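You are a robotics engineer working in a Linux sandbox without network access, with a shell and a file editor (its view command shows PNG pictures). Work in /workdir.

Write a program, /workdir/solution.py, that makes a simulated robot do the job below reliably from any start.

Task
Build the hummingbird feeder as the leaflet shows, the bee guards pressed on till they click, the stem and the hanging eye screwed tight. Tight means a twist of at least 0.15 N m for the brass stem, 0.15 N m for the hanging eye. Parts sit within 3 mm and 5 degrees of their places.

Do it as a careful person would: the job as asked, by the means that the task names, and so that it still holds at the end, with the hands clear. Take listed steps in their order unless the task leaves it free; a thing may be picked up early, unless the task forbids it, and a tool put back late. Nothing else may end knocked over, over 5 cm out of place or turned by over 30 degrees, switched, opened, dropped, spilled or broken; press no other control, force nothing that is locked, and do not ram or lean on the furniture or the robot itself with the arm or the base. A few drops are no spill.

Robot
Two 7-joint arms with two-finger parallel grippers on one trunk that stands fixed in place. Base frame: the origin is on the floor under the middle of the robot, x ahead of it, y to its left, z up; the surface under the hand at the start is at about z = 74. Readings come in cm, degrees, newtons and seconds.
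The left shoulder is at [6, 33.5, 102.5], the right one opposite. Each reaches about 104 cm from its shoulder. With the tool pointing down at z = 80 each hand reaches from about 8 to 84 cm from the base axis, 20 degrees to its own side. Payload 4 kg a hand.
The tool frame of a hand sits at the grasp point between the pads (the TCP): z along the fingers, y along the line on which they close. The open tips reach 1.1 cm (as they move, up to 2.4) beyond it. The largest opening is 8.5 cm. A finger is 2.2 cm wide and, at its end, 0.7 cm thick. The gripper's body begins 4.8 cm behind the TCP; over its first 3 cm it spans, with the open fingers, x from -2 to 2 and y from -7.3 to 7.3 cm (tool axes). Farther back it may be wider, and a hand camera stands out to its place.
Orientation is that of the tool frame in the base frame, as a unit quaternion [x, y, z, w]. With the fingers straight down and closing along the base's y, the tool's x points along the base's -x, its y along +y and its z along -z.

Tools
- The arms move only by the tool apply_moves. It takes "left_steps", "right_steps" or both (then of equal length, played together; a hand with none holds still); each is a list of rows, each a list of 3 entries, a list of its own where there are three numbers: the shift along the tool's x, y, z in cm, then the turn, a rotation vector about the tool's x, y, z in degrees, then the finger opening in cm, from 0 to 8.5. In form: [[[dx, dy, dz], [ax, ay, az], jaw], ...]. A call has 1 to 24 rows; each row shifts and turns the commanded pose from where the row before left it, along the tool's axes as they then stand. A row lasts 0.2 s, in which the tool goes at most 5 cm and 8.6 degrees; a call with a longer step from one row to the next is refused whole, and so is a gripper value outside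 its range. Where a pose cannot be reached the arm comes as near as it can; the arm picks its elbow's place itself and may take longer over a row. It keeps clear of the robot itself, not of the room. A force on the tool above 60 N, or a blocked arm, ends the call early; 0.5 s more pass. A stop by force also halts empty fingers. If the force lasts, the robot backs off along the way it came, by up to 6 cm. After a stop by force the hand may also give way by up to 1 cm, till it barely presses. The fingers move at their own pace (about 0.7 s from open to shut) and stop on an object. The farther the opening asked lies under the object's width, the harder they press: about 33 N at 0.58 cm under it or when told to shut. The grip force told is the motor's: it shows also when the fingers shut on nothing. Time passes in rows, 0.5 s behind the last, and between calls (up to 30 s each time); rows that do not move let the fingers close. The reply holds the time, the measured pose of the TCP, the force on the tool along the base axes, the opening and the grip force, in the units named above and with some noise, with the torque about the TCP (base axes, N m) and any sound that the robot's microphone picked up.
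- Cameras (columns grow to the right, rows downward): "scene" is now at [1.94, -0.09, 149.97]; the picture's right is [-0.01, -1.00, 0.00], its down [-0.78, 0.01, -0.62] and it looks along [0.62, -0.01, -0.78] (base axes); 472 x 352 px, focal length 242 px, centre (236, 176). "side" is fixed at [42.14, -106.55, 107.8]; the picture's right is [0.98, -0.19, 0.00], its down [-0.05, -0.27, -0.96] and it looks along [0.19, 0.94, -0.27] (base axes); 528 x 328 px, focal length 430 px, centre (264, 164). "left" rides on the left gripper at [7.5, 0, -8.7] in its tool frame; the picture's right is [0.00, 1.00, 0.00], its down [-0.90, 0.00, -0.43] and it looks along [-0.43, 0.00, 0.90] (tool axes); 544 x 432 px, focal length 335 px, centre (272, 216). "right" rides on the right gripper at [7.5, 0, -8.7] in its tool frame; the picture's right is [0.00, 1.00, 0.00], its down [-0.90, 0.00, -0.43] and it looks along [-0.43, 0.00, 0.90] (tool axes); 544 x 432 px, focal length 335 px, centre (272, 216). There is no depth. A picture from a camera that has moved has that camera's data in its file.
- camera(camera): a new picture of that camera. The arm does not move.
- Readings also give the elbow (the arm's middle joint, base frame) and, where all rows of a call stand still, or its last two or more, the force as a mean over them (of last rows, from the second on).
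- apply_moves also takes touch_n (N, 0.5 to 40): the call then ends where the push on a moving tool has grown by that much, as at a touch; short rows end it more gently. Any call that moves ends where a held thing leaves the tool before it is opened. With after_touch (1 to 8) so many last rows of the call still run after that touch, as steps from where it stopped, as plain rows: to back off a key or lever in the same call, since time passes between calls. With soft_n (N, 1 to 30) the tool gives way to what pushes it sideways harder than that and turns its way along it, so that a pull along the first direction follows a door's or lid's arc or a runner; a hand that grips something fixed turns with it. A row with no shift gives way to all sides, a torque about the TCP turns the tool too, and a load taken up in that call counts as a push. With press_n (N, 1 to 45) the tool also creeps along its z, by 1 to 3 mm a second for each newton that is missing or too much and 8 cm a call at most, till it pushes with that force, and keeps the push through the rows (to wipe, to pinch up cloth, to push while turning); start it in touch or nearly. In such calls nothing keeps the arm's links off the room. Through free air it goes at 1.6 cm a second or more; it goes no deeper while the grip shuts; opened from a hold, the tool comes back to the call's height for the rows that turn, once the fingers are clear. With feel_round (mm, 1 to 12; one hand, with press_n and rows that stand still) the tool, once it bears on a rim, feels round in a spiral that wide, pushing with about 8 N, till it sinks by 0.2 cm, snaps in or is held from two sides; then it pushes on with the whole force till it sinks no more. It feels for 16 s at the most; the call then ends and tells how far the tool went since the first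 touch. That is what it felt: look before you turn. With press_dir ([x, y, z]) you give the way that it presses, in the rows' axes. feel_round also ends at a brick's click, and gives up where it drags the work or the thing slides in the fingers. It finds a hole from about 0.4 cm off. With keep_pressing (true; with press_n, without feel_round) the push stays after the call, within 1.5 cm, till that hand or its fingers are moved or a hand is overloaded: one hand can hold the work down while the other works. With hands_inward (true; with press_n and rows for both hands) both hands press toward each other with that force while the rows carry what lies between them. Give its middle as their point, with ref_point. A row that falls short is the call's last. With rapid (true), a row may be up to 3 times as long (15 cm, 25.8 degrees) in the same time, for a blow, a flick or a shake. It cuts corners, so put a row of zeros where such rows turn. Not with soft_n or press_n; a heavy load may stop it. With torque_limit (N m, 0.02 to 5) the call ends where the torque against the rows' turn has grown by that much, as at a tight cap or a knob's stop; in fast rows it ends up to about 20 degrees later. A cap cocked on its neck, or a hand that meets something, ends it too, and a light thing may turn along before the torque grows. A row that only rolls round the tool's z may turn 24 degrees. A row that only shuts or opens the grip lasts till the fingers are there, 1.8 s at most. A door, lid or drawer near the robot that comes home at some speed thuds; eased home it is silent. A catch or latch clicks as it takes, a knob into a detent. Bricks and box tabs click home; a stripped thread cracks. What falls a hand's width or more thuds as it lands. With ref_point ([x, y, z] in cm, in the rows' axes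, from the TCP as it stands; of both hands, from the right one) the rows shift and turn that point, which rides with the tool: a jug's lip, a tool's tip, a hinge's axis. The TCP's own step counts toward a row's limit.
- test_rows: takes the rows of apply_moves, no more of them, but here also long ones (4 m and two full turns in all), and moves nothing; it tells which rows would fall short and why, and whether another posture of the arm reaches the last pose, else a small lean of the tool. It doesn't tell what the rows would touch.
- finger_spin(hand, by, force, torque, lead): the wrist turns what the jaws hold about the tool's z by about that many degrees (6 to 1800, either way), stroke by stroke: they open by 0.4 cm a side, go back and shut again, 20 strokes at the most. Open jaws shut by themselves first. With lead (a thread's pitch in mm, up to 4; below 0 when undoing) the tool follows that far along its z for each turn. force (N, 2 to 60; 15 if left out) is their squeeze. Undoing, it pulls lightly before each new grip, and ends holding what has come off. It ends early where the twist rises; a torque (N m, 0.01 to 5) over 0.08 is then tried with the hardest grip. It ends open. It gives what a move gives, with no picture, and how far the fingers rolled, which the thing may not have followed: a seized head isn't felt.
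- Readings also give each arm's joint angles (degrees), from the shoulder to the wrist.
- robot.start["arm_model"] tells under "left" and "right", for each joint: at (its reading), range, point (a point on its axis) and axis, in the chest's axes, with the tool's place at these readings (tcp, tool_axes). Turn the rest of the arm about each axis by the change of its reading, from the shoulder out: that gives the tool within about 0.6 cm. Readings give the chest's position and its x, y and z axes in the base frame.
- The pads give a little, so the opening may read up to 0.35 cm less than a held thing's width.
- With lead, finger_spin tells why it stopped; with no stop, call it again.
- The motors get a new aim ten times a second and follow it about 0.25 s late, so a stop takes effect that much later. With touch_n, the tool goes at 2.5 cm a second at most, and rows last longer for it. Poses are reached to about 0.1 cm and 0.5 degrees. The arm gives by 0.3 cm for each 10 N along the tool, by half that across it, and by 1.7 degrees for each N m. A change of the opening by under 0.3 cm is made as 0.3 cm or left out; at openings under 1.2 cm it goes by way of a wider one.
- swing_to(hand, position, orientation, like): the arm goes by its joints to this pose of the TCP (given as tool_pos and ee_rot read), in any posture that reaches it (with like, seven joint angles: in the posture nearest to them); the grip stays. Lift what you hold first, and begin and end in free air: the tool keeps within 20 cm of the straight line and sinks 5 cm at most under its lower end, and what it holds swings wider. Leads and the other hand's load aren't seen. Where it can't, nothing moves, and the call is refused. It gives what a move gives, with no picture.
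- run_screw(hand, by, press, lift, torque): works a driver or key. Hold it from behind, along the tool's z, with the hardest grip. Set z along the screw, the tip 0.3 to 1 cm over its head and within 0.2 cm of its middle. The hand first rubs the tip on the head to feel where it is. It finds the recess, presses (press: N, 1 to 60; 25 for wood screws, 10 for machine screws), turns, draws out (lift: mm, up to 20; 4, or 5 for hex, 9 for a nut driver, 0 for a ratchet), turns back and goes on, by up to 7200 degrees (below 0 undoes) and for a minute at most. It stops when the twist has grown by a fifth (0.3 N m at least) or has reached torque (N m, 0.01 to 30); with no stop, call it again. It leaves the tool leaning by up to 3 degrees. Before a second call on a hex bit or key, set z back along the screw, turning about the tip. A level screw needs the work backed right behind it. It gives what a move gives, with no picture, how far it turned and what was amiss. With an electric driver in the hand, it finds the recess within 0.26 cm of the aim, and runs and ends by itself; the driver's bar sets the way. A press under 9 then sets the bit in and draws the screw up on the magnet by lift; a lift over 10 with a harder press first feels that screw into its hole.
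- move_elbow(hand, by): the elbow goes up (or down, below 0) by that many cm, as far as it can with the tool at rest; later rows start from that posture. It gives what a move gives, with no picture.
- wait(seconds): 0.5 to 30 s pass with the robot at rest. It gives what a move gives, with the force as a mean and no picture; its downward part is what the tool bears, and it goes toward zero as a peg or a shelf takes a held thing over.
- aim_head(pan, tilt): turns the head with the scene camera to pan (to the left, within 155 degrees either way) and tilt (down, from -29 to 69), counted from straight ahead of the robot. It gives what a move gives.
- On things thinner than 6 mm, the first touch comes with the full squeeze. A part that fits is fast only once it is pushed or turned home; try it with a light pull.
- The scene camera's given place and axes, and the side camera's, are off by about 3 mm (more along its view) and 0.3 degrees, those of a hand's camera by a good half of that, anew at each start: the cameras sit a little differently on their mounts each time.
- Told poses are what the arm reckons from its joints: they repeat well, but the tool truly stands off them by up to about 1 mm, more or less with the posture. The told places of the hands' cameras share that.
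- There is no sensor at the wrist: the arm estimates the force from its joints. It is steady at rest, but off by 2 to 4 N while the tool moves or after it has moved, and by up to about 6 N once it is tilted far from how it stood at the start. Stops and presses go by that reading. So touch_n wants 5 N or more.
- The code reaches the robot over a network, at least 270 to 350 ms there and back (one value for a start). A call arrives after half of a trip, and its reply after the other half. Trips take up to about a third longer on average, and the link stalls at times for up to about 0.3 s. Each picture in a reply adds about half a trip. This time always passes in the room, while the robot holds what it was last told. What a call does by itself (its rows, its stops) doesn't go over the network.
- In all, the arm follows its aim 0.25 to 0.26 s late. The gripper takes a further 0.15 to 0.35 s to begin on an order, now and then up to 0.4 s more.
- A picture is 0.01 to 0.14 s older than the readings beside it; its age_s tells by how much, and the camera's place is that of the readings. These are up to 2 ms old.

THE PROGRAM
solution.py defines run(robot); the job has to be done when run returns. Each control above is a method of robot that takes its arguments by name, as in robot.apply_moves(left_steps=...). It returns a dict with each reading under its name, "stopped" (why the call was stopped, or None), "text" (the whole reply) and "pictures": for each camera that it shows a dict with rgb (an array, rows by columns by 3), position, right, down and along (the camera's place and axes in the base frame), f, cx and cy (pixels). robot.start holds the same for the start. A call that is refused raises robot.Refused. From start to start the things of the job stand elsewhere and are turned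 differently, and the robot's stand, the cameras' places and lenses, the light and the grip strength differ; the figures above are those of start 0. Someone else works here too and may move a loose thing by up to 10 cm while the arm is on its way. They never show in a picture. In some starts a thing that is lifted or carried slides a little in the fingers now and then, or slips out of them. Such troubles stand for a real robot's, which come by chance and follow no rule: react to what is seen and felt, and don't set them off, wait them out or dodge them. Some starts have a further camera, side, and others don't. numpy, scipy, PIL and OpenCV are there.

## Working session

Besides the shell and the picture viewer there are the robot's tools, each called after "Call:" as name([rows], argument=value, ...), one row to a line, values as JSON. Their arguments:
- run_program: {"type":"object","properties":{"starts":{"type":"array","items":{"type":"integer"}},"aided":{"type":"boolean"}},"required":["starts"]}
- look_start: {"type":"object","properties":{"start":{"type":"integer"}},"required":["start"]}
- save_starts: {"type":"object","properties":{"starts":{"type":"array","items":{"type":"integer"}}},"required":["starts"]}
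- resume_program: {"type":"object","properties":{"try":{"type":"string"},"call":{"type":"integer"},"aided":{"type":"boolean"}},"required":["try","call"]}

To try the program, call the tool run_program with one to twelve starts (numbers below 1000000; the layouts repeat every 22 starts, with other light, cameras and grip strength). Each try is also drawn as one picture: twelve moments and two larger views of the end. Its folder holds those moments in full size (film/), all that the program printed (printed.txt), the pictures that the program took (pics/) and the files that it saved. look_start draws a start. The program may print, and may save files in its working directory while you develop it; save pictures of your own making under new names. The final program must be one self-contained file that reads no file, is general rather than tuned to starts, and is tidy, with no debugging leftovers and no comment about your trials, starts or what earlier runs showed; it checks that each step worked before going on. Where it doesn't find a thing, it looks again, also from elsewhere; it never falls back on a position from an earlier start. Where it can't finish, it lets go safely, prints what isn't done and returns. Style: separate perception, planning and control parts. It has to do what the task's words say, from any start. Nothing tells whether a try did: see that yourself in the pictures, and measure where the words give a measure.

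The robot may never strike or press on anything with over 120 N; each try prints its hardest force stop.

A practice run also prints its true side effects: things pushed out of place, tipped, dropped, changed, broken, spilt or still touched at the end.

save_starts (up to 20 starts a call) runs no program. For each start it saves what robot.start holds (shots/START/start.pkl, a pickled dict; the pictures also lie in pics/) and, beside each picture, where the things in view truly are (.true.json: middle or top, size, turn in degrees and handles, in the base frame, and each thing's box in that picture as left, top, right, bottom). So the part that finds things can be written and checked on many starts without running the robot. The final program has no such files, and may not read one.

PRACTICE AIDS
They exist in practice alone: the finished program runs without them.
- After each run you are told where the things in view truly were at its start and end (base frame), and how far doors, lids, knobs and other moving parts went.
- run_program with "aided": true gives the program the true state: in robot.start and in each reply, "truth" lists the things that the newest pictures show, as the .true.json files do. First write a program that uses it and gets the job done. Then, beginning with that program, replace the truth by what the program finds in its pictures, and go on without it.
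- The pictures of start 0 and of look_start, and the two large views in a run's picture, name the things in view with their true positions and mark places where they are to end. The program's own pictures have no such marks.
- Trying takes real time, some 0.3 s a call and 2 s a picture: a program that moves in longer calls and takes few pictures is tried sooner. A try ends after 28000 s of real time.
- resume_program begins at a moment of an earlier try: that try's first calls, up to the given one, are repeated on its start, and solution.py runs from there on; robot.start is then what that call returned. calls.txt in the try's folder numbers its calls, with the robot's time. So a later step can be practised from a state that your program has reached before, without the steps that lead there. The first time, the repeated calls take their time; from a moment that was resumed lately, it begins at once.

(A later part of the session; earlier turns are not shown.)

```bash
cd /workdir; cat src/c_planning.py
```

```text
# ======================================================================================
# Planning
# ======================================================================================

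SIDE = {"left": 1, "right": -1}
PARK_JOINTS = np.array([-42.0, 36.0, -38.0, 100.0, 26.0, 58.0, 75.0])
JOINT_MARGIN = 12
BEST_SITE = np.array([52.0, 0.0, TABLE])


@dataclass(frozen=True)
class Handle:
    """How a part is taken: where along its axis, the opening, its width there, and how low the tips go."""
    along: float
    opening: float
    width: float
    floor: float = 0.2


STANDING_HANDLE = {
    "dish": Handle(2.4, 3.4, 1.6, 1.6), "ring": Handle(PERCH_HEIGHT, 2.0, 0.8, 0.55),
    "cover": Handle(1.7, 4.2, 2.5, 1.1), "stem": Handle(7.0, 2.6, 0.5, 6.15),
    "flower": Handle(0.7, 4.8, 3.0, 0.25), "guard": Handle(0.9, 3.2, 1.6, 0.4),
    "moat": Handle(1.8, 6.4, 4.8, 1.0), "eye": Handle(3.35, 3.0, 0.45, 1.95)}
LYING_HANDLE = {
    "stem": Handle(3.1, 2.8, 0.8), "eye": Handle(0.9, 3.7, 2.2), "guard": Handle(0.8, 3.0, 1.6, 0.15),
    "moat": Handle(1.4, 6.4, 4.8), "flower": Handle(0.6, 4.8, 3.0)}


@dataclass
class Grasp:
    """A way to take a part, and what it is good for: to fit it, to raise it onto its foot, or to bring it nearer."""
    hand: str
    pose: np.ndarray
    handle: Handle
    purpose: str
    cost: float


def tool_pose(yaw, lean=0, roll=0):
    """Fingers down, the camera behind them as seen along yaw; a lean swings the tips that way."""
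    return turn(Z, yaw) @ turn(Y, -lean) @ turn(X, roll) @ turn(Y, 180)


def split(poses):
    """Each tool pose's lean from straight down, as a rotation vector, and its yaw."""
    axis = np.cross(-Z, poses[:, :3, 2])
    size = np.linalg.norm(axis, axis=1, keepdims=True)
    lean = axis / np.maximum(size, 1e-9) * np.arctan2(size, -poses[:, 2, 2:3])
    ahead = Rotation.from_rotvec(-lean).apply(-poses[:, :3, 0])
    return lean, np.degrees(np.arctan2(ahead[:, 1], ahead[:, 0]))


def blend(starts, goals, shares, long_way=False):
    """Poses on the way from starts to goals, indexed by share and then by pair."""
    (lean0, yaw0), (lean1, yaw1) = split(starts), split(goals)
    swing = wrap(yaw1 - yaw0)
    swing = swing - np.where(long_way, np.copysign(360, swing), 0)
    shares = np.asarray(shares)[:, None, None]
    leans = Rotation.from_rotvec((lean0 + shares * (lean1 - lean0)).reshape(-1, 3))
    yaws = Rotation.from_rotvec(np.radians(yaw0[:, None] + shares * swing[:, None]).reshape(-1, 1) * Z)
    poses = np.tile(np.eye(4), (len(shares), len(starts), 1, 1))
    poses[..., :3, :3] = ((leans * yaws).as_matrix() * [-1, 1, -1]).reshape(len(shares), -1, 3, 3)
    poses[..., :3, 3] = starts[:, :3, 3] + shares * (goals[:, :3, 3] - starts[:, :3, 3])
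    return poses


def path(start, goal, stride, angle, long_way=False, eased=False):
    """Poses from a start (left out) to a goal, no farther apart than a stride and an angle."""
    rough = blend(start[None], goal[None], np.linspace(0, 1, 13), long_way)[:, 0]
    turned = 12 * max(np.linalg.norm(rotation_vector(inverse(a) @ b)) for a, b in zip(rough, rough[1:]))
    need = max(np.linalg.norm(place_of(goal) - place_of(start)) / stride, turned / angle)
    count = max(1, int(np.ceil(need)))
    speeds = np.r_[0.25, 0.6, np.ones(count - 1), 0.6, 0.25] if eased and need > 1 else np.ones(count)
    return blend(start[None], goal[None], np.cumsum(speeds) / speeds.sum(), long_way)[:, 0]


class Chain:
    """The joints of one arm; foretells the postures that it takes as its tool is led along."""

    def __init__(self, model, chest):
        self.rest, self.limits = np.array(model["at"]), np.array(model["range"])
        self.points = carry(chest, model["point"])
        self.axes = np.array([unit(chest[:3, :3] @ axis) for axis in model["axis"]])
        tool = shift(model["tcp"])
        tool[:3, :3] = Rotation.from_matrix(np.transpose(model["tool_axes"])).as_matrix()
        self.tool = chest @ tool
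        self.shoulder = self.points[1]

    def forward(self, joints):
        """Tool poses and Jacobians (metres and radians) for a batch of postures."""
        frames = np.tile(np.eye(4), (len(joints), 1, 1))
        axes, points = [], []
        for axis, point, angles in zip(self.axes, self.points, np.radians(joints - self.rest).T):
            axes.append(frames[:, :3, :3] @ axis)
            points.append(frames[:, :3, :3] @ point + frames[:, :3, 3])
            step = np.tile(np.eye(4), (len(joints), 1, 1))
            step[:, :3, :3] = Rotation.from_rotvec(angles[:, None] * axis).as_matrix()
            step[:, :3, 3] = point - step[:, :3, :3] @ point
            frames = frames @ step
        frames = frames @ self.tool
        levers = (frames[:, :3, 3] - np.array(points)) / 100
        return frames, np.concatenate([np.cross(axes, levers), axes], axis=2).transpose(1, 2, 0)

    def follow(self, joints, route):
        """Leads postures along their routes; gives the last postures and the least room left to a joint's end."""
        margin = np.full(len(joints), 90.0)
        for goals in (*route, route[-1], route[-1]):
            poses, jacobians = self.forward(joints)
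            twist = Rotation.from_matrix(goals[:, :3, :3] @ poses[:, :3, :3].transpose(0, 2, 1)).as_rotvec()
            error = np.c_[(goals[:, :3, 3] - poses[:, :3, 3]) / 100, twist]
            square = jacobians @ jacobians.transpose(0, 2, 1) + 1e-5 * np.eye(6)
            step = (jacobians.transpose(0, 2, 1) @ np.linalg.solve(square, error[..., None]))[..., 0]
            joints = joints + np.degrees(step).clip(-45, 45)
            room = np.minimum(joints - self.limits[:, 0], self.limits[:, 1] - joints).min(axis=1)
            margin = np.minimum.reduce([margin, room, abs(joints[:, 5])])
        return joints, np.where(np.linalg.norm(error, axis=1) < 0.004, margin, -90)

    def reach(self, joints, starts, goals, either_way=True):
        """Like follow, from starts to goals; also tells where the tool has to yaw the long way round."""
        count = len(goals)
        joints, starts = np.broadcast_to(joints, (count, 7)), np.array(np.broadcast_to(starts, (count, 4, 4)))
        ends, margin = self.follow(joints, blend(starts, goals, np.arange(1, 13) / 12))
        long_way = np.zeros(count, bool)
        again = np.flatnonzero((margin < 2) & (abs(ends[:, 6]) > 170) & either_way)
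        if len(again):
            other, room = self.follow(joints[again], blend(starts[again], goals[again], np.arange(1, 21) / 20, True))
            better = room > margin[again]
            again = again[better]
            ends[again], margin[again], long_way[again] = other[better], room[better], True
        return ends, margin, long_way


def strain(arm, *stages):
    """The cost of leading an arm through stages of poses, one pose each for every candidate.

    The first stage is reached either way round, the later ones the short way.  The cost is infinite
    where a joint would come too near its end.
    """
    joints, starts, cost = arm.joints, arm.pose, 0
    for number, goals in enumerate(map(np.array, stages)):
        ends, margin, _ = arm.chain.reach(joints, starts, goals, number == 0)
        room = np.minimum(ends - arm.chain.limits[:, 0], arm.chain.limits[:, 1] - ends).min(axis=1)
        cost = cost + np.where((margin < 3) | (room < JOINT_MARGIN), np.inf,
                               abs(ends - joints).sum(axis=1) / 100 + np.maximum(28 - room, 0) / 10)
        joints, starts = ends, goals
    return cost


def clearance(pose, boxes, points):
    """The least distance from these boxes, given in the tool frame, to the points."""
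    local = carry(inverse(pose), points[gap(points, place_of(pose)) < 32])
    boxes = np.array(boxes)
    local = local[np.all((local > boxes[..., 0].min(axis=0) - 3) & (local < boxes[..., 1].max(axis=0) + 3), axis=1)]
    outside = np.maximum(np.maximum(boxes[..., 0] - local[:, None], local[:, None] - boxes[..., 1]), 0)
    return np.sqrt((outside ** 2).sum(axis=2).min(initial=9))


def lowest(pose, boxes):
    """How high above the table the lowest corner of these boxes is."""
    return pose[2, 3] + (np.array(boxes) * pose[2, :3, None]).min(axis=2).sum(axis=1).min() - TABLE


def gripper_points(arm):
    return carry(arm.pose, cloud([box(*b) for b in gripper_boxes(arm.width)], 1.5))


def cheapest(costs, extra):
    """The index with the least sum of its cost and a costly, non-negative extra; None if all are infinite."""
    best, least = None, np.inf
    for index in np.argsort(costs):
        if costs[index] >= least:
            break
        total = costs[index] + extra(index)
        if total < least:
            best, least = index, total
    return best, least


def crowding(distance, need=0.5):
    return np.inf if distance < need else 2 * max(0, need + 0.8 - distance)


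def grip_pose(orientation, point, handle, centred=False):
    """The tool pose that has a point between the pads, with the fingertips as low as the handle allows."""
    toward_low_corner = 0 if centred else np.clip(-orientation[2, 0], -0.6, 0.6)
    pose = shift(point) @ orientation @ shift(-toward_low_corner * X)
    spare = min(lowest(pose, finger_boxes(width)[:2]) for width in (handle.width, handle.opening)) - handle.floor
    depth = max(spare / pose[2, 2], finger_end(handle.width) - 1.6)
    return pose @ shift(-depth * Z) if depth < finger_end(handle.width) - 0.15 else None


def ways_to_take(part):
    """All (pose, handle, purpose, cost) by which a part might be taken."""
    kind, ways = part.kind, []
    handle = (STANDING_HANDLE if part.standing else LYING_HANDLE)[kind]
    point = carry(part.pose, handle.along * Z)
    if kind == "ring":
        for angle in azimuth(part.pose[:3, 0]) + np.add.outer(np.arange(5) * 72, (24, 36, 48)).ravel():
            tube = point + (PERCH_RADIUS + 0.05) * heading(angle)
            ways += [(grip_pose(tool_pose(angle + side), tube, handle), "fit", 0) for side in (90, -90)]
    elif part.standing:
        yaws = azimuth(part.pose[:3, 1]) + np.array([0, 180]) if kind == "eye" else np.arange(0, 360, 15)
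        for yaw, lean in itertools.product(yaws, (0, 8, -8, 15, -15, 24, -24, 32, -32, 40, -40)):
            direct = abs(lean) <= (0 if kind in THREAD_TRAVEL else 24 if kind in BIG else 15)
            ways.append((grip_pose(tool_pose(yaw, lean), point, handle), "fit" if direct else "bring",
                         abs(lean) / 5 + 12 * (not direct)))
    else:
        foot = azimuth(-part.pose[:3, 2])
        lean = 40 if kind == "stem" else 45
        ways.append((grip_pose(tool_pose(foot, lean), point, handle, kind != "guard"), "raise", 0))
        for flip, skew, lean, roll in itertools.product((0, 180), (0, 15, -15, 30, -30),
                                                        (0, 15, -15, 28, -28, 40, -40), (0, 12, -12)):
            ways.append((grip_pose(tool_pose(foot + flip + skew, lean, roll), point, handle), "bring",
                         12 + abs(lean) / 10 + abs(skew) / 6 + abs(roll) / 3))
    return [(pose, handle, purpose, cost) for pose, purpose, cost in ways if pose is not None]


def lookout(part, pose):
    """Where the tool waits, turned as for the grasp, to have a last look at a part."""
    aside = (part.middle - place_of(pose)) * [0.7, 0.7, 0] * (part.kind == "ring")
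    return shift(aside + (12 if part.kind in BIG else 7) * Z) @ pose


def plan_grasp(arms, part, scene, purposes=("fit", "raise", "bring")):
    """The best way for any of these arms to take a part; None if there is none."""
    ways = [way for way in ways_to_take(part) if way[2] in purposes]
    obstacles = scene.obstacles(but=[part])
    options = []
    for arm in arms if ways else ():
        across = max(0, -SIDE[arm.hand] * part.middle[1])
        costs = strain(arm, [lookout(part, way[0]) for way in ways], [way[0] for way in ways])
        costs += [way[3] + across / 5 + (np.inf if across > 25 else 0) for way in ways]

        def cramped(index):
            pose, handle = ways[index][:2]
            boxes = gripper_boxes(handle.opening)
            if lowest(pose, boxes[4:]) < 0.8 or clearance(pose, boxes[8:], part.points) < 0.4:
                return np.inf
            return crowding(min(clearance(shift(up * Z) @ pose, boxes, obstacles) for up in (0, 3, 6)), 0.35)

        index, cost = cheapest(costs, cramped)
        if index is not None:
            options.append(Grasp(arm.hand, *ways[index][:3], cost))
    return min(options, key=lambda grasp: grasp.cost, default=None)


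def free_radius(scene, places, but=()):
    """How far each place is from the nearest thing on the table."""
    return cKDTree(scene.obstacles(but)[:, :2]).query(places[..., :2])[0]


def plan_site(scene, dish):
    """Where to build the feeder, and the loose parts that are in the way there."""
    near = (gap(scene.CELLS, BEST_SITE) < 14) & (scene.room > 15)
    places = np.vstack([scene.CELLS[near], at_height(dish.pose, TABLE)[None, :3, 3]])
    costs = (gap(places, BEST_SITE) / 6) ** 2 + 1.5 * (np.arange(len(places)) < len(places) - 1)
    others = [part for part in scene.loose if part is not dish]
    spare = np.array([cKDTree(part.points[:, :2]).query(places[:, :2])[0] - (8.8 if part.kind == "ring" else 12.3)
                      for part in others])
    for part, room in zip(others, spare):
        costs += np.where(room < 0, 40 if part.kind in BIG else 4, 0.3 * np.maximum(2 - room, 0))
    best = costs.argmin()
    return places[best], [part for part, room in zip(others, spare) if room[best] < 0]


def plan_put_down(arm, scene, attitude, keep_off, place=None):
    """The tool pose that rests the held part on a free place, tipped as in the given pose."""
    load = arm.load
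    obstacles = scene.obstacles()
    if place is None:
        cells = scene.CELLS[::2, ::2][scene.room[::2, ::2] > RADIUS[load.kind] + 6]
        spare = np.minimum(free_radius(scene, cells), gap(cells, keep_off) - 13) - RADIUS[load.kind]
        ranges = gap(cells, arm.chain.shoulder)
        worth = (gap(cells, place_of(arm.pose)) / 12 + gap(cells, keep_off) / 15 + np.maximum(abs(ranges - 52) - 8, 0) / 2
                 + np.maximum(7 - spare, 0) / 1.5 + np.maximum(8 - SIDE[arm.hand] * cells[:, 1], 0) / 5)
        order = [index for index in np.argsort(worth) if spare[index] > 2][:60:4]
        places = list(zip(cells[order], worth[order]))
    else:
        places = [(place, 0)]
    level = shift(-carry(attitude, HEIGHT[load.kind] / 2 * Z)) @ attitude
    level = shift((TABLE - carry(level, np.vstack(SHAPES[load.kind]))[:, 2].min()) * Z) @ level
    boxes = gripper_boxes(load.release)
    poses, costs = [], []
    for (spot, worth), spin in itertools.product(places, range(0, 360, 20)):
        rest = shift(spot * [1, 1, 0]) @ turn(Z, spin) @ level
        pose = rest @ inverse(load.pose)
        pose = shift(max(0, 0.1 - lowest(pose, gripper_boxes(arm.width)[:2]), 0.6 - lowest(pose, boxes[4:])) * Z) @ pose
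        sideways = azimuth(spot - arm.chain.shoulder) + 90 * SIDE[arm.hand]
        poses.append(pose)
        costs.append(worth + (tilt_of(rest) > 25) * abs(wrap(azimuth(-rest[:3, 2]) - sideways)) / 12)
    if not poses:
        return None
    costs = costs + strain(arm, [shift(7 * Z) @ pose for pose in poses], poses)
    index, _ = cheapest(costs, lambda i: crowding(clearance(poses[i], boxes, obstacles), 0.8))
    return None if index is None else poses[index]


def plan_seating(arm, scene, ports):
    """The tool pose that has the held part on its seat, and the port chosen (None on the feeder's axis)."""
    load, feeder = arm.load, scene.feeder
    options = [(feeder.seat(load.kind, port) @ turn(Z, spin) @ inverse(load.pose), port)
               for port in ports for spin in range(0, 360, 8)]
    stages = [[shift(8 * Z) @ pose for pose, _ in options], [pose for pose, _ in options]]
    if load.kind in THREAD_TRAVEL:
        stages += [[turn(Z, angle, feeder.place) @ pose for pose, _ in options] for angle in (-95, -190)]
    costs = strain(arm, *stages) + [gap(place_of(pose), place_of(arm.pose)) / 6 for pose, _ in options]
    obstacles = scene.obstacles(but=["cover", "dish"] + ["stem", "moat"] * (load.kind in ("moat", "eye"))
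                                + ["flower"] * (load.kind == "guard"))
    boxes = gripper_boxes(load.release)
    index, _ = cheapest(costs, lambda i: crowding(
        min(clearance(shift(up * Z) @ options[i][0], boxes, obstacles) for up in (0, 3, 6)), 0.3))
    return None if index is None else options[index]


def plan_hover(arm, scene, seated, mark, share):
    """A pose near the seat from which the camera sees a share of the marked points past the held part."""
    load = arm.load
    entry = shift((ENTRY[load.kind] - SEAT[load.kind]) * Z) @ seated
    back, aside = unit(seated[:3, 0] * [-1, -1, 0]), seated[:3, 1]
    obstacles = scene.obstacles()
    offsets = sorted(itertools.product((1.5, 2.5, 3.5, 4.5, 6, 8, 11), (0, 1.5, 3, 5), (0, 3, -3, 6, -6)),
                     key=lambda offset: offset[0] + 0.4 * offset[1] + 0.4 * abs(offset[2]))
    for up, backward, sideways in offsets:
        pose = shift(up * Z + backward * back + sideways * aside) @ entry
        pixels = load.view.project(carry(load.view.tool @ inverse(pose), mark))
        if load.view.clear(pixels).mean() >= share and (backward == sideways == 0 or min(
                clearance(step, arm.boxes, obstacles) for step in path(shift(up * Z) @ entry, pose, 1, 10)) > 1):
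            return pose
    return shift(8 * Z) @ entry


def plan_travel(arm, goal, boxes, obstacles):
    """Corners of the lowest way to a goal that goes up, across and down, and whether it yaws the long way."""
    start = arm.pose
    need = np.clip(clearance(goal, boxes, obstacles) - 0.1, 0.7, 1.5)
    for height in np.arange(min(start[2, 3], goal[2, 3]), TABLE + 36, 1.5):
        first, second = (at_height(pose, max(height, pose[2, 3])) for pose in (start, goal))
        if min(lowest(first, boxes), lowest(second, boxes)) < 1.2 or clearance(first, boxes, obstacles) < need:
            continue
        _, margin, long_way = arm.chain.reach(arm.joints, first, second[None])
        if margin[0] > 1 and all(lowest(pose, boxes) > 1.2 and clearance(pose, boxes, obstacles) > need
                                 for pose in path(first, second, 1.5, 8, long_way[0])):
            return first, second, long_way[0]
    return None


def plan_hold(arm, feeder):
    """The pose in which the shut fingertips bear on the cover, between two ports on the arm's own side."""
    angles = azimuth(feeder.pose[:3, 0]) + 36 + 72 * np.arange(5)
    corner = shift([-1.1, 0, -finger_end(0)])
    poses = [shift(feeder.place + 5.5 * heading(angle) + (SEAT["cover"] + PLATE_TOP) * Z)
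             @ tool_pose(angle + 180, 35) @ corner for angle in angles]
    costs = strain(arm, [pose @ shift(-12 * Z) for pose in poses], poses) + abs(wrap(angles - 90 * SIDE[arm.hand])) / 10
    return poses[costs.argmin()] if np.isfinite(costs.min()) else None


def plan_nut_grip(arm, feeder, obstacles, swing):
    """A leaning pose on the stem's nut, with the stem passing beside the palm, that can swing clockwise."""
    nut = feeder.place + (SEAT["stem"] + 0.85) * Z
    poses = [shift(nut) @ tool_pose(yaw, lean) @ shift([0.1 * -np.sign(lean), 0, -1.9])
             for yaw in range(0, 360, 10) for lean in (25, -25)]
    arcs = [[turn(Z, -swing * share, nut) @ pose for pose in poses] for share in (0, 0.5, 1)]
    costs = strain(arm, [shift(12 * Z) @ pose for pose in poses], *arcs)
    boxes = gripper_boxes(3.8)
    index, _ = cheapest(costs, lambda i: crowding(min(
        clearance(shift(up * Z) @ arc[i], boxes, obstacles) for arc in arcs for up in (0, 5, 10)), 1.0))
    return None if index is None else poses[index]
```

```bash
cd /workdir; cat solution.py | head -330; ls runs tmp | head -120
```

```text
import numpy as np, pickle, time, json
from scipy.spatial.transform import Rotation as Rot
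np.set_printoptions(suppress=True,precision=2,linewidth=200)
D=Rot.from_quat([0,1,0,0])
def RZ(a): return Rot.from_euler('z',a,degrees=True)
def RY(a): return Rot.from_euler('y',a,degrees=True)
def down(yaw,lean=0): return RZ(yaw)*RY(-lean)*D
A=lambda *v: np.array(v,float)
class Dev:
    def __init__(s, robot):
        s.robot=robot; s.state=dict(robot.start); s.n=0; s.shots=[]; s.cmd={}; s.jaw={}
        for h in('left','right'):
            s.sync(h); s.jaw[h]=0 if s.state[h+'_grip_force']>5 else min(8.5,s.state[h+'_width'])
    def sync(s,h): s.cmd[h]=s.pose(h)
    def pose(s,h):
        return np.array(s.state[h+'_tool_pos'],float), Rot.from_quat(s.state[h+'_ee_rot'])
    def call(s,name,**k):
        r=getattr(s.robot,name)(**k); s.n+=1
        s.state.update(r)
        return r
    def extra(s,r):
        return ' | '.join(l for l in r['text'].split('\n') if not l.startswith(('left_','right_','chest','head pan','time')) and 'joints allow' not in l)
    def rep(s,h,r,tag):
        p,R=s.pose(h); c,C=s.cmd[h]
        print(s.n,r['time'],tag,h[0],p,'err',p-c,np.degrees((C.inv()*R).as_rotvec()).round(1),'F',r[h+'_wrist_force'],r[h+'_moment'],'w',r[h+'_width'],r[h+'_grip_force'],'q',np.round(r[h+'_joint angles']).astype(int),s.extra(r))
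    def goto(s,h,p=None,R=None,jaw=None,step=4,turn=8,tag='goto',still=0,long=False,**k):
        p0,R0=s.cmd[h]
        p=p0 if p is None else np.array(p,float); R=R0 if R is None else R
        if jaw is not None: s.jaw[h]=jaw
        rv=(R0.inv()*R).as_rotvec()
        if long: rv=rv*(1-2*np.pi/np.linalg.norm(rv))
        n=int(max(1,np.ceil(np.linalg.norm(p-p0)/step), np.ceil(np.degrees(np.linalg.norm(rv))/turn)))
        rows=[]
        for i in range(n):
            Ri=R0*Rot.from_rotvec(rv*i/n)
            rows.append([Ri.inv().apply((p-p0)/n).tolist(), np.degrees(rv/n).tolist(), s.jaw[h]])
        rows+=[[[0,0,0],[0,0,0],s.jaw[h]]]*still
        for i in range(0,len(rows),24):
            r=s.call('apply_moves',**{h+'_steps':rows[i:i+24]},**k)
            if r['stopped']: break
        s.cmd[h]=(p,R)
        s.rep(h,r,tag)
        m,M=s.pose(h)
        if r['stopped'] or 'press_n' in k or 'soft_n' in k or np.linalg.norm(m-p)>0.6:
            if r['stopped'] and np.linalg.norm(p-p0)>0.01 and 'press_n' not in k and np.linalg.norm(rv)<0.01:
                u=(p-p0)/np.linalg.norm(p-p0); s.cmd[h]=(p0+u*((m-p0)@u),R)
            else: s.sync(h)
        return r
    def by(s,h,d,**k): return s.goto(h,s.cmd[h][0]+np.array(d,float),**k)
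    def grip(s,h,j): return s.goto(h,jaw=j,tag='grip')
    def rows(s,h,rows,tag='rows',**k):
        r=s.call('apply_moves',**{h+'_steps':rows},**k); s.rep(h,r,tag); s.sync(h); return r
    def tool(s,h,name,**k):
        r=s.call(name,hand=h,**k); s.rep(h,r,name); s.sync(h); return r
    def shot(s,c,tag):
        r=s.call('camera',camera=c)
        p=r['pictures'][c]
        s.shots.append(dict(tag=tag,cam=c,pic=p,truth=r.get('truth'),state={k:v for k,v in s.state.items() if k not in('pictures','truth')}))
        print(s.n,'shot',len(s.shots)-1,tag)
        return r
    def truth(s,*names):
        out=[t for t in s.state['truth'] if any(n in t['name'] for n in names)]
        print('    truth',[(t['name'],t['centre'],t['yaw'],t['tilt']) for t in out]); return out
    def save(s): pickle.dump(s.shots,open('shots.pkl','wb'))
    def look(s,h,target,dist,az,el,tag):
        R=down(az,64.5-el)
        al=R.apply([-0.43,0,0.903])
        s.goto(h,np.array(target)-al*dist-R.apply([7.46,0,-8.77]),R)
        return s.shot(h,tag)
    def up(s,h,z=92,**k):
        p=s.cmd[h][0].copy(); p[2]=z; return s.goto(h,p,**k)
def run(robot):
    d=Dev(robot)
    try: main(d)
    finally: d.save()
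LIM=np.array([[-175,175],[-126,126],[-175,175],[2,145],[-175,175],[-117,117],[-175,175]],float)
SGN={'left':np.array([-1,1,1,1,1,1,1.]),'right':np.array([1,1,-1,1,-1,1,-1.])}
SH={'left':A(6,33.3,102.48),'right':A(6,-33.3,102.48)}
def zyz(M):
    return np.degrees(np.stack([np.arctan2(M[...,1,2],M[...,0,2]),np.arccos(np.clip(M[...,2,2],-1,1)),np.arctan2(M[...,2,1],-M[...,2,0])],-1))
def postures(h,p,R,sw=np.arange(-90,91,5.),flip=False):
    M=R.as_matrix(); W=p-30.95*M[:,2]; v=W-SH[h]; L=np.linalg.norm(v); v/=L
    a,b=42.08,31.43
    if L>=a+b: return None
    al=(a*a-b*b+L*L)/(2*L); r=np.sqrt(a*a-al*al)
    up=A(0,0,1)-v*v[2]; up/=np.linalg.norm(up); out=np.cross(up,v)*(1 if h=='left' else -1)
    t=np.radians(sw)[:,None]
    u=(al*v+r*(np.cos(t)*up+np.sin(t)*out))/a; f=(L*v-a*u)/b
    y=np.cross(u,f); y/=np.linalg.norm(y,axis=1,keepdims=True)
    F3=np.stack([np.cross(y,u),y,u],-1); F4=np.stack([np.cross(y,f),y,f],-1)
    w=zyz(np.swapaxes(F4,1,2)@(M*[-1,-1,1]))
    if flip: w=w*[1,-1,1]+[180,0,180]
    q=np.hstack([zyz(F3),np.degrees(np.arccos((u*f).sum(1)))[:,None],w])*SGN[h]
    return (q+180)%360-180
def best(h,poses,pref=30):
    sw=np.arange(-30,91,5.); out=[]
    for flip in(False,True):
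        Q=[postures(h,p,R,sw,flip) for p,R in poses]
        if any(q is None for q in Q): return None
        Q=np.array(Q); m=np.minimum(Q-LIM[:,0],LIM[:,1]-Q).min(2); m=np.minimum(m,abs(Q[...,5])).min(0)
        sc=np.minimum(m,25)-0.15*abs(sw-pref)-(5 if flip else 0); i=sc.argmax(); out.append((sc[i],m[i],sw[i],Q[0,i]))
    return max(out,key=lambda o:o[0])
def swing(d,h,p,R,then=()):
    b=best(h,[(np.array(p,float),R)]+list(then)); print('   best',b)
    r=d.call('swing_to',hand=h,position=[float(x) for x in p],orientation=R.as_quat().tolist(),like=b[3].tolist())
    d.cmd[h]=(np.array(p,float),R); d.rep(h,r,'swing'); return r
Z=[[0,0,0],[0,0,0]]
def arc(d,h,c,ang,n,still=0,**k):
    """turn tool about vertical through c by ang (deg, + = clockwise from above)"""
    p,R=d.cmd[h]; rows=[]; Q=RZ(-ang/n)
    for i in range(n):
        p2=c+Q.apply(p-c); R2=Q*R
        rows.append([R.inv().apply(p2-p).tolist(),np.degrees((R.inv()*R2).as_rotvec()).tolist(),d.jaw[h]]); p,R=p2,R2
    r=d.call('apply_moves',**{h+'_steps':rows+[Z+[d.jaw[h]]]*still},**k); d.cmd[h]=(p,R); d.rep(h,r,'arc')
    if r['stopped']: d.sync(h)
    return r
def near(d,name,p):
    return min([t for t in d.state['truth'] if name in t['name']],key=lambda t:np.linalg.norm(np.array(t['centre'][:2])-p[:2]))
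def port(d,k):
    t=near(d,'cover',A(0,0)); a=np.radians(t['yaw']-90+72*k); return A(*t['centre'][:2],0)+5.1*A(np.cos(a),np.sin(a),0), np.degrees(a)
def main(d):
    d.rep=lambda h,r,tag: print('      ',tag,r['time'],d.extra(r)) if d.extra(r) else None
    T0={i:t for i,t in enumerate(d.state['truth'])}
    todo=[t for t in d.state['truth'] if any(n in t['name'] for n in('flower','guard','moat','cover','stem','eye'))]
    n=0
    for t in todo:
        c=A(*t['centre'][:2],0); h='left' if c[1]>0 else 'right'; sg=1 if h=='left' else -1
        if not 38<np.linalg.norm((c-SH[h])[:2])<68: continue
        name=t['name']; n+=1
        if n>8: break
        jaw,z={'flower':(4.4,76.7),'bee guard':(3,76.9),'ant moat':(6.6,77.5),'feeder cover':(4.2,77.4),'brass stem':(3,76.75),'hanging eye':(5,76.6)}[name]
        yaw=90 if name not in('brass stem','hanging eye') else (t['yaw']-(90 if 'eye' in name else 0))%180
        d.up(h,92); d.goto(h,R=down(60)); d.goto(h,c+[0,0,88],down(yaw),jaw=jaw); d.call('camera',camera=h)
        t2=near(d,name,c)
        if np.linalg.norm(np.array(t2['centre'])-t['centre'])>0.3: print('MOVED',name,t['centre'],t2['centre'],d.state['time'])
        c=A(*t2['centre'][:2],0)
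        if 'eye' in name: c-=1.85*A(np.cos(np.radians(t2['yaw']-90)),np.sin(np.radians(t2['yaw']-90)),0); jaw=3.4
        d.goto(h,c+[0,0,88],jaw=jaw); d.goto(h,c+[0,0,z],step=2); t3=near(d,name,c)
        if np.linalg.norm(np.array(t3['centre'])-t2['centre'])>0.3: print('MOVED LATE',name,t2['centre'],t3['centre']); continue
        d.grip(h,0); log=[]
        def off():
            p,R=d.pose(h); ts=[t for t in d.state['truth'] if t['name']==name]; t=min(ts,key=lambda t:np.linalg.norm(np.array(t['centre'])-p)); log.append((R.inv().apply(np.array(t['centre'])-p),t['tilt'],d.state[h+'_width'],d.state['time'],t['centre']))
        off()
        for p in(c+[0,0,z+4],c+[0,0,92],A(52,sg*5,92),c+[0,0,92],c+[0,0,z+2]):
            r=d.goto(h,p,step=2.5); off()
            if r['stopped']: break
        bad=max(np.linalg.norm(l[0]-log[0][0]) for l in log)>0.17 or max(abs(l[1]-log[0][1]) for l in log)>1
        print(name,'grip',d.state[h+'_grip_force'],'BAD' if bad else 'ok')
        if bad:
            for l in log: print('   ',*l)
            d.call('wait',seconds=1); d.call('camera',camera=h); off(); print('   ',*log[-1])
        d.goto(h,c+[0,0,z],step=0.4,touch_n=5); d.grip(h,jaw); d.up(h,92); d.goto(h,[48,sg*35,95])
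runs:
003_start0
004_start0
005_start0
006_start0
007_start0
008_start0
009_start0
010_start0
011_start0
012_start0
013_start0
014_start0
015_start0
016_start0
017_start0
018_start0
019_start1
019_start10
019_start11
019_start12
019_start2
019_start3
019_start4
019_start5
019_start6
019_start7
019_start8
019_start9

tmp:
data.py
devlib.py
dls.py
k.py
kin.py
lay.py
m.png
m2.png
m3.png
mont.py
r1.py
r2.py
rect.py
scenes0.png
scenes1.png
showshots.py
sum.py
sw.py
t_cal.py
t_det.py
t_det2.py
t_dim.py
t_pad.py
```

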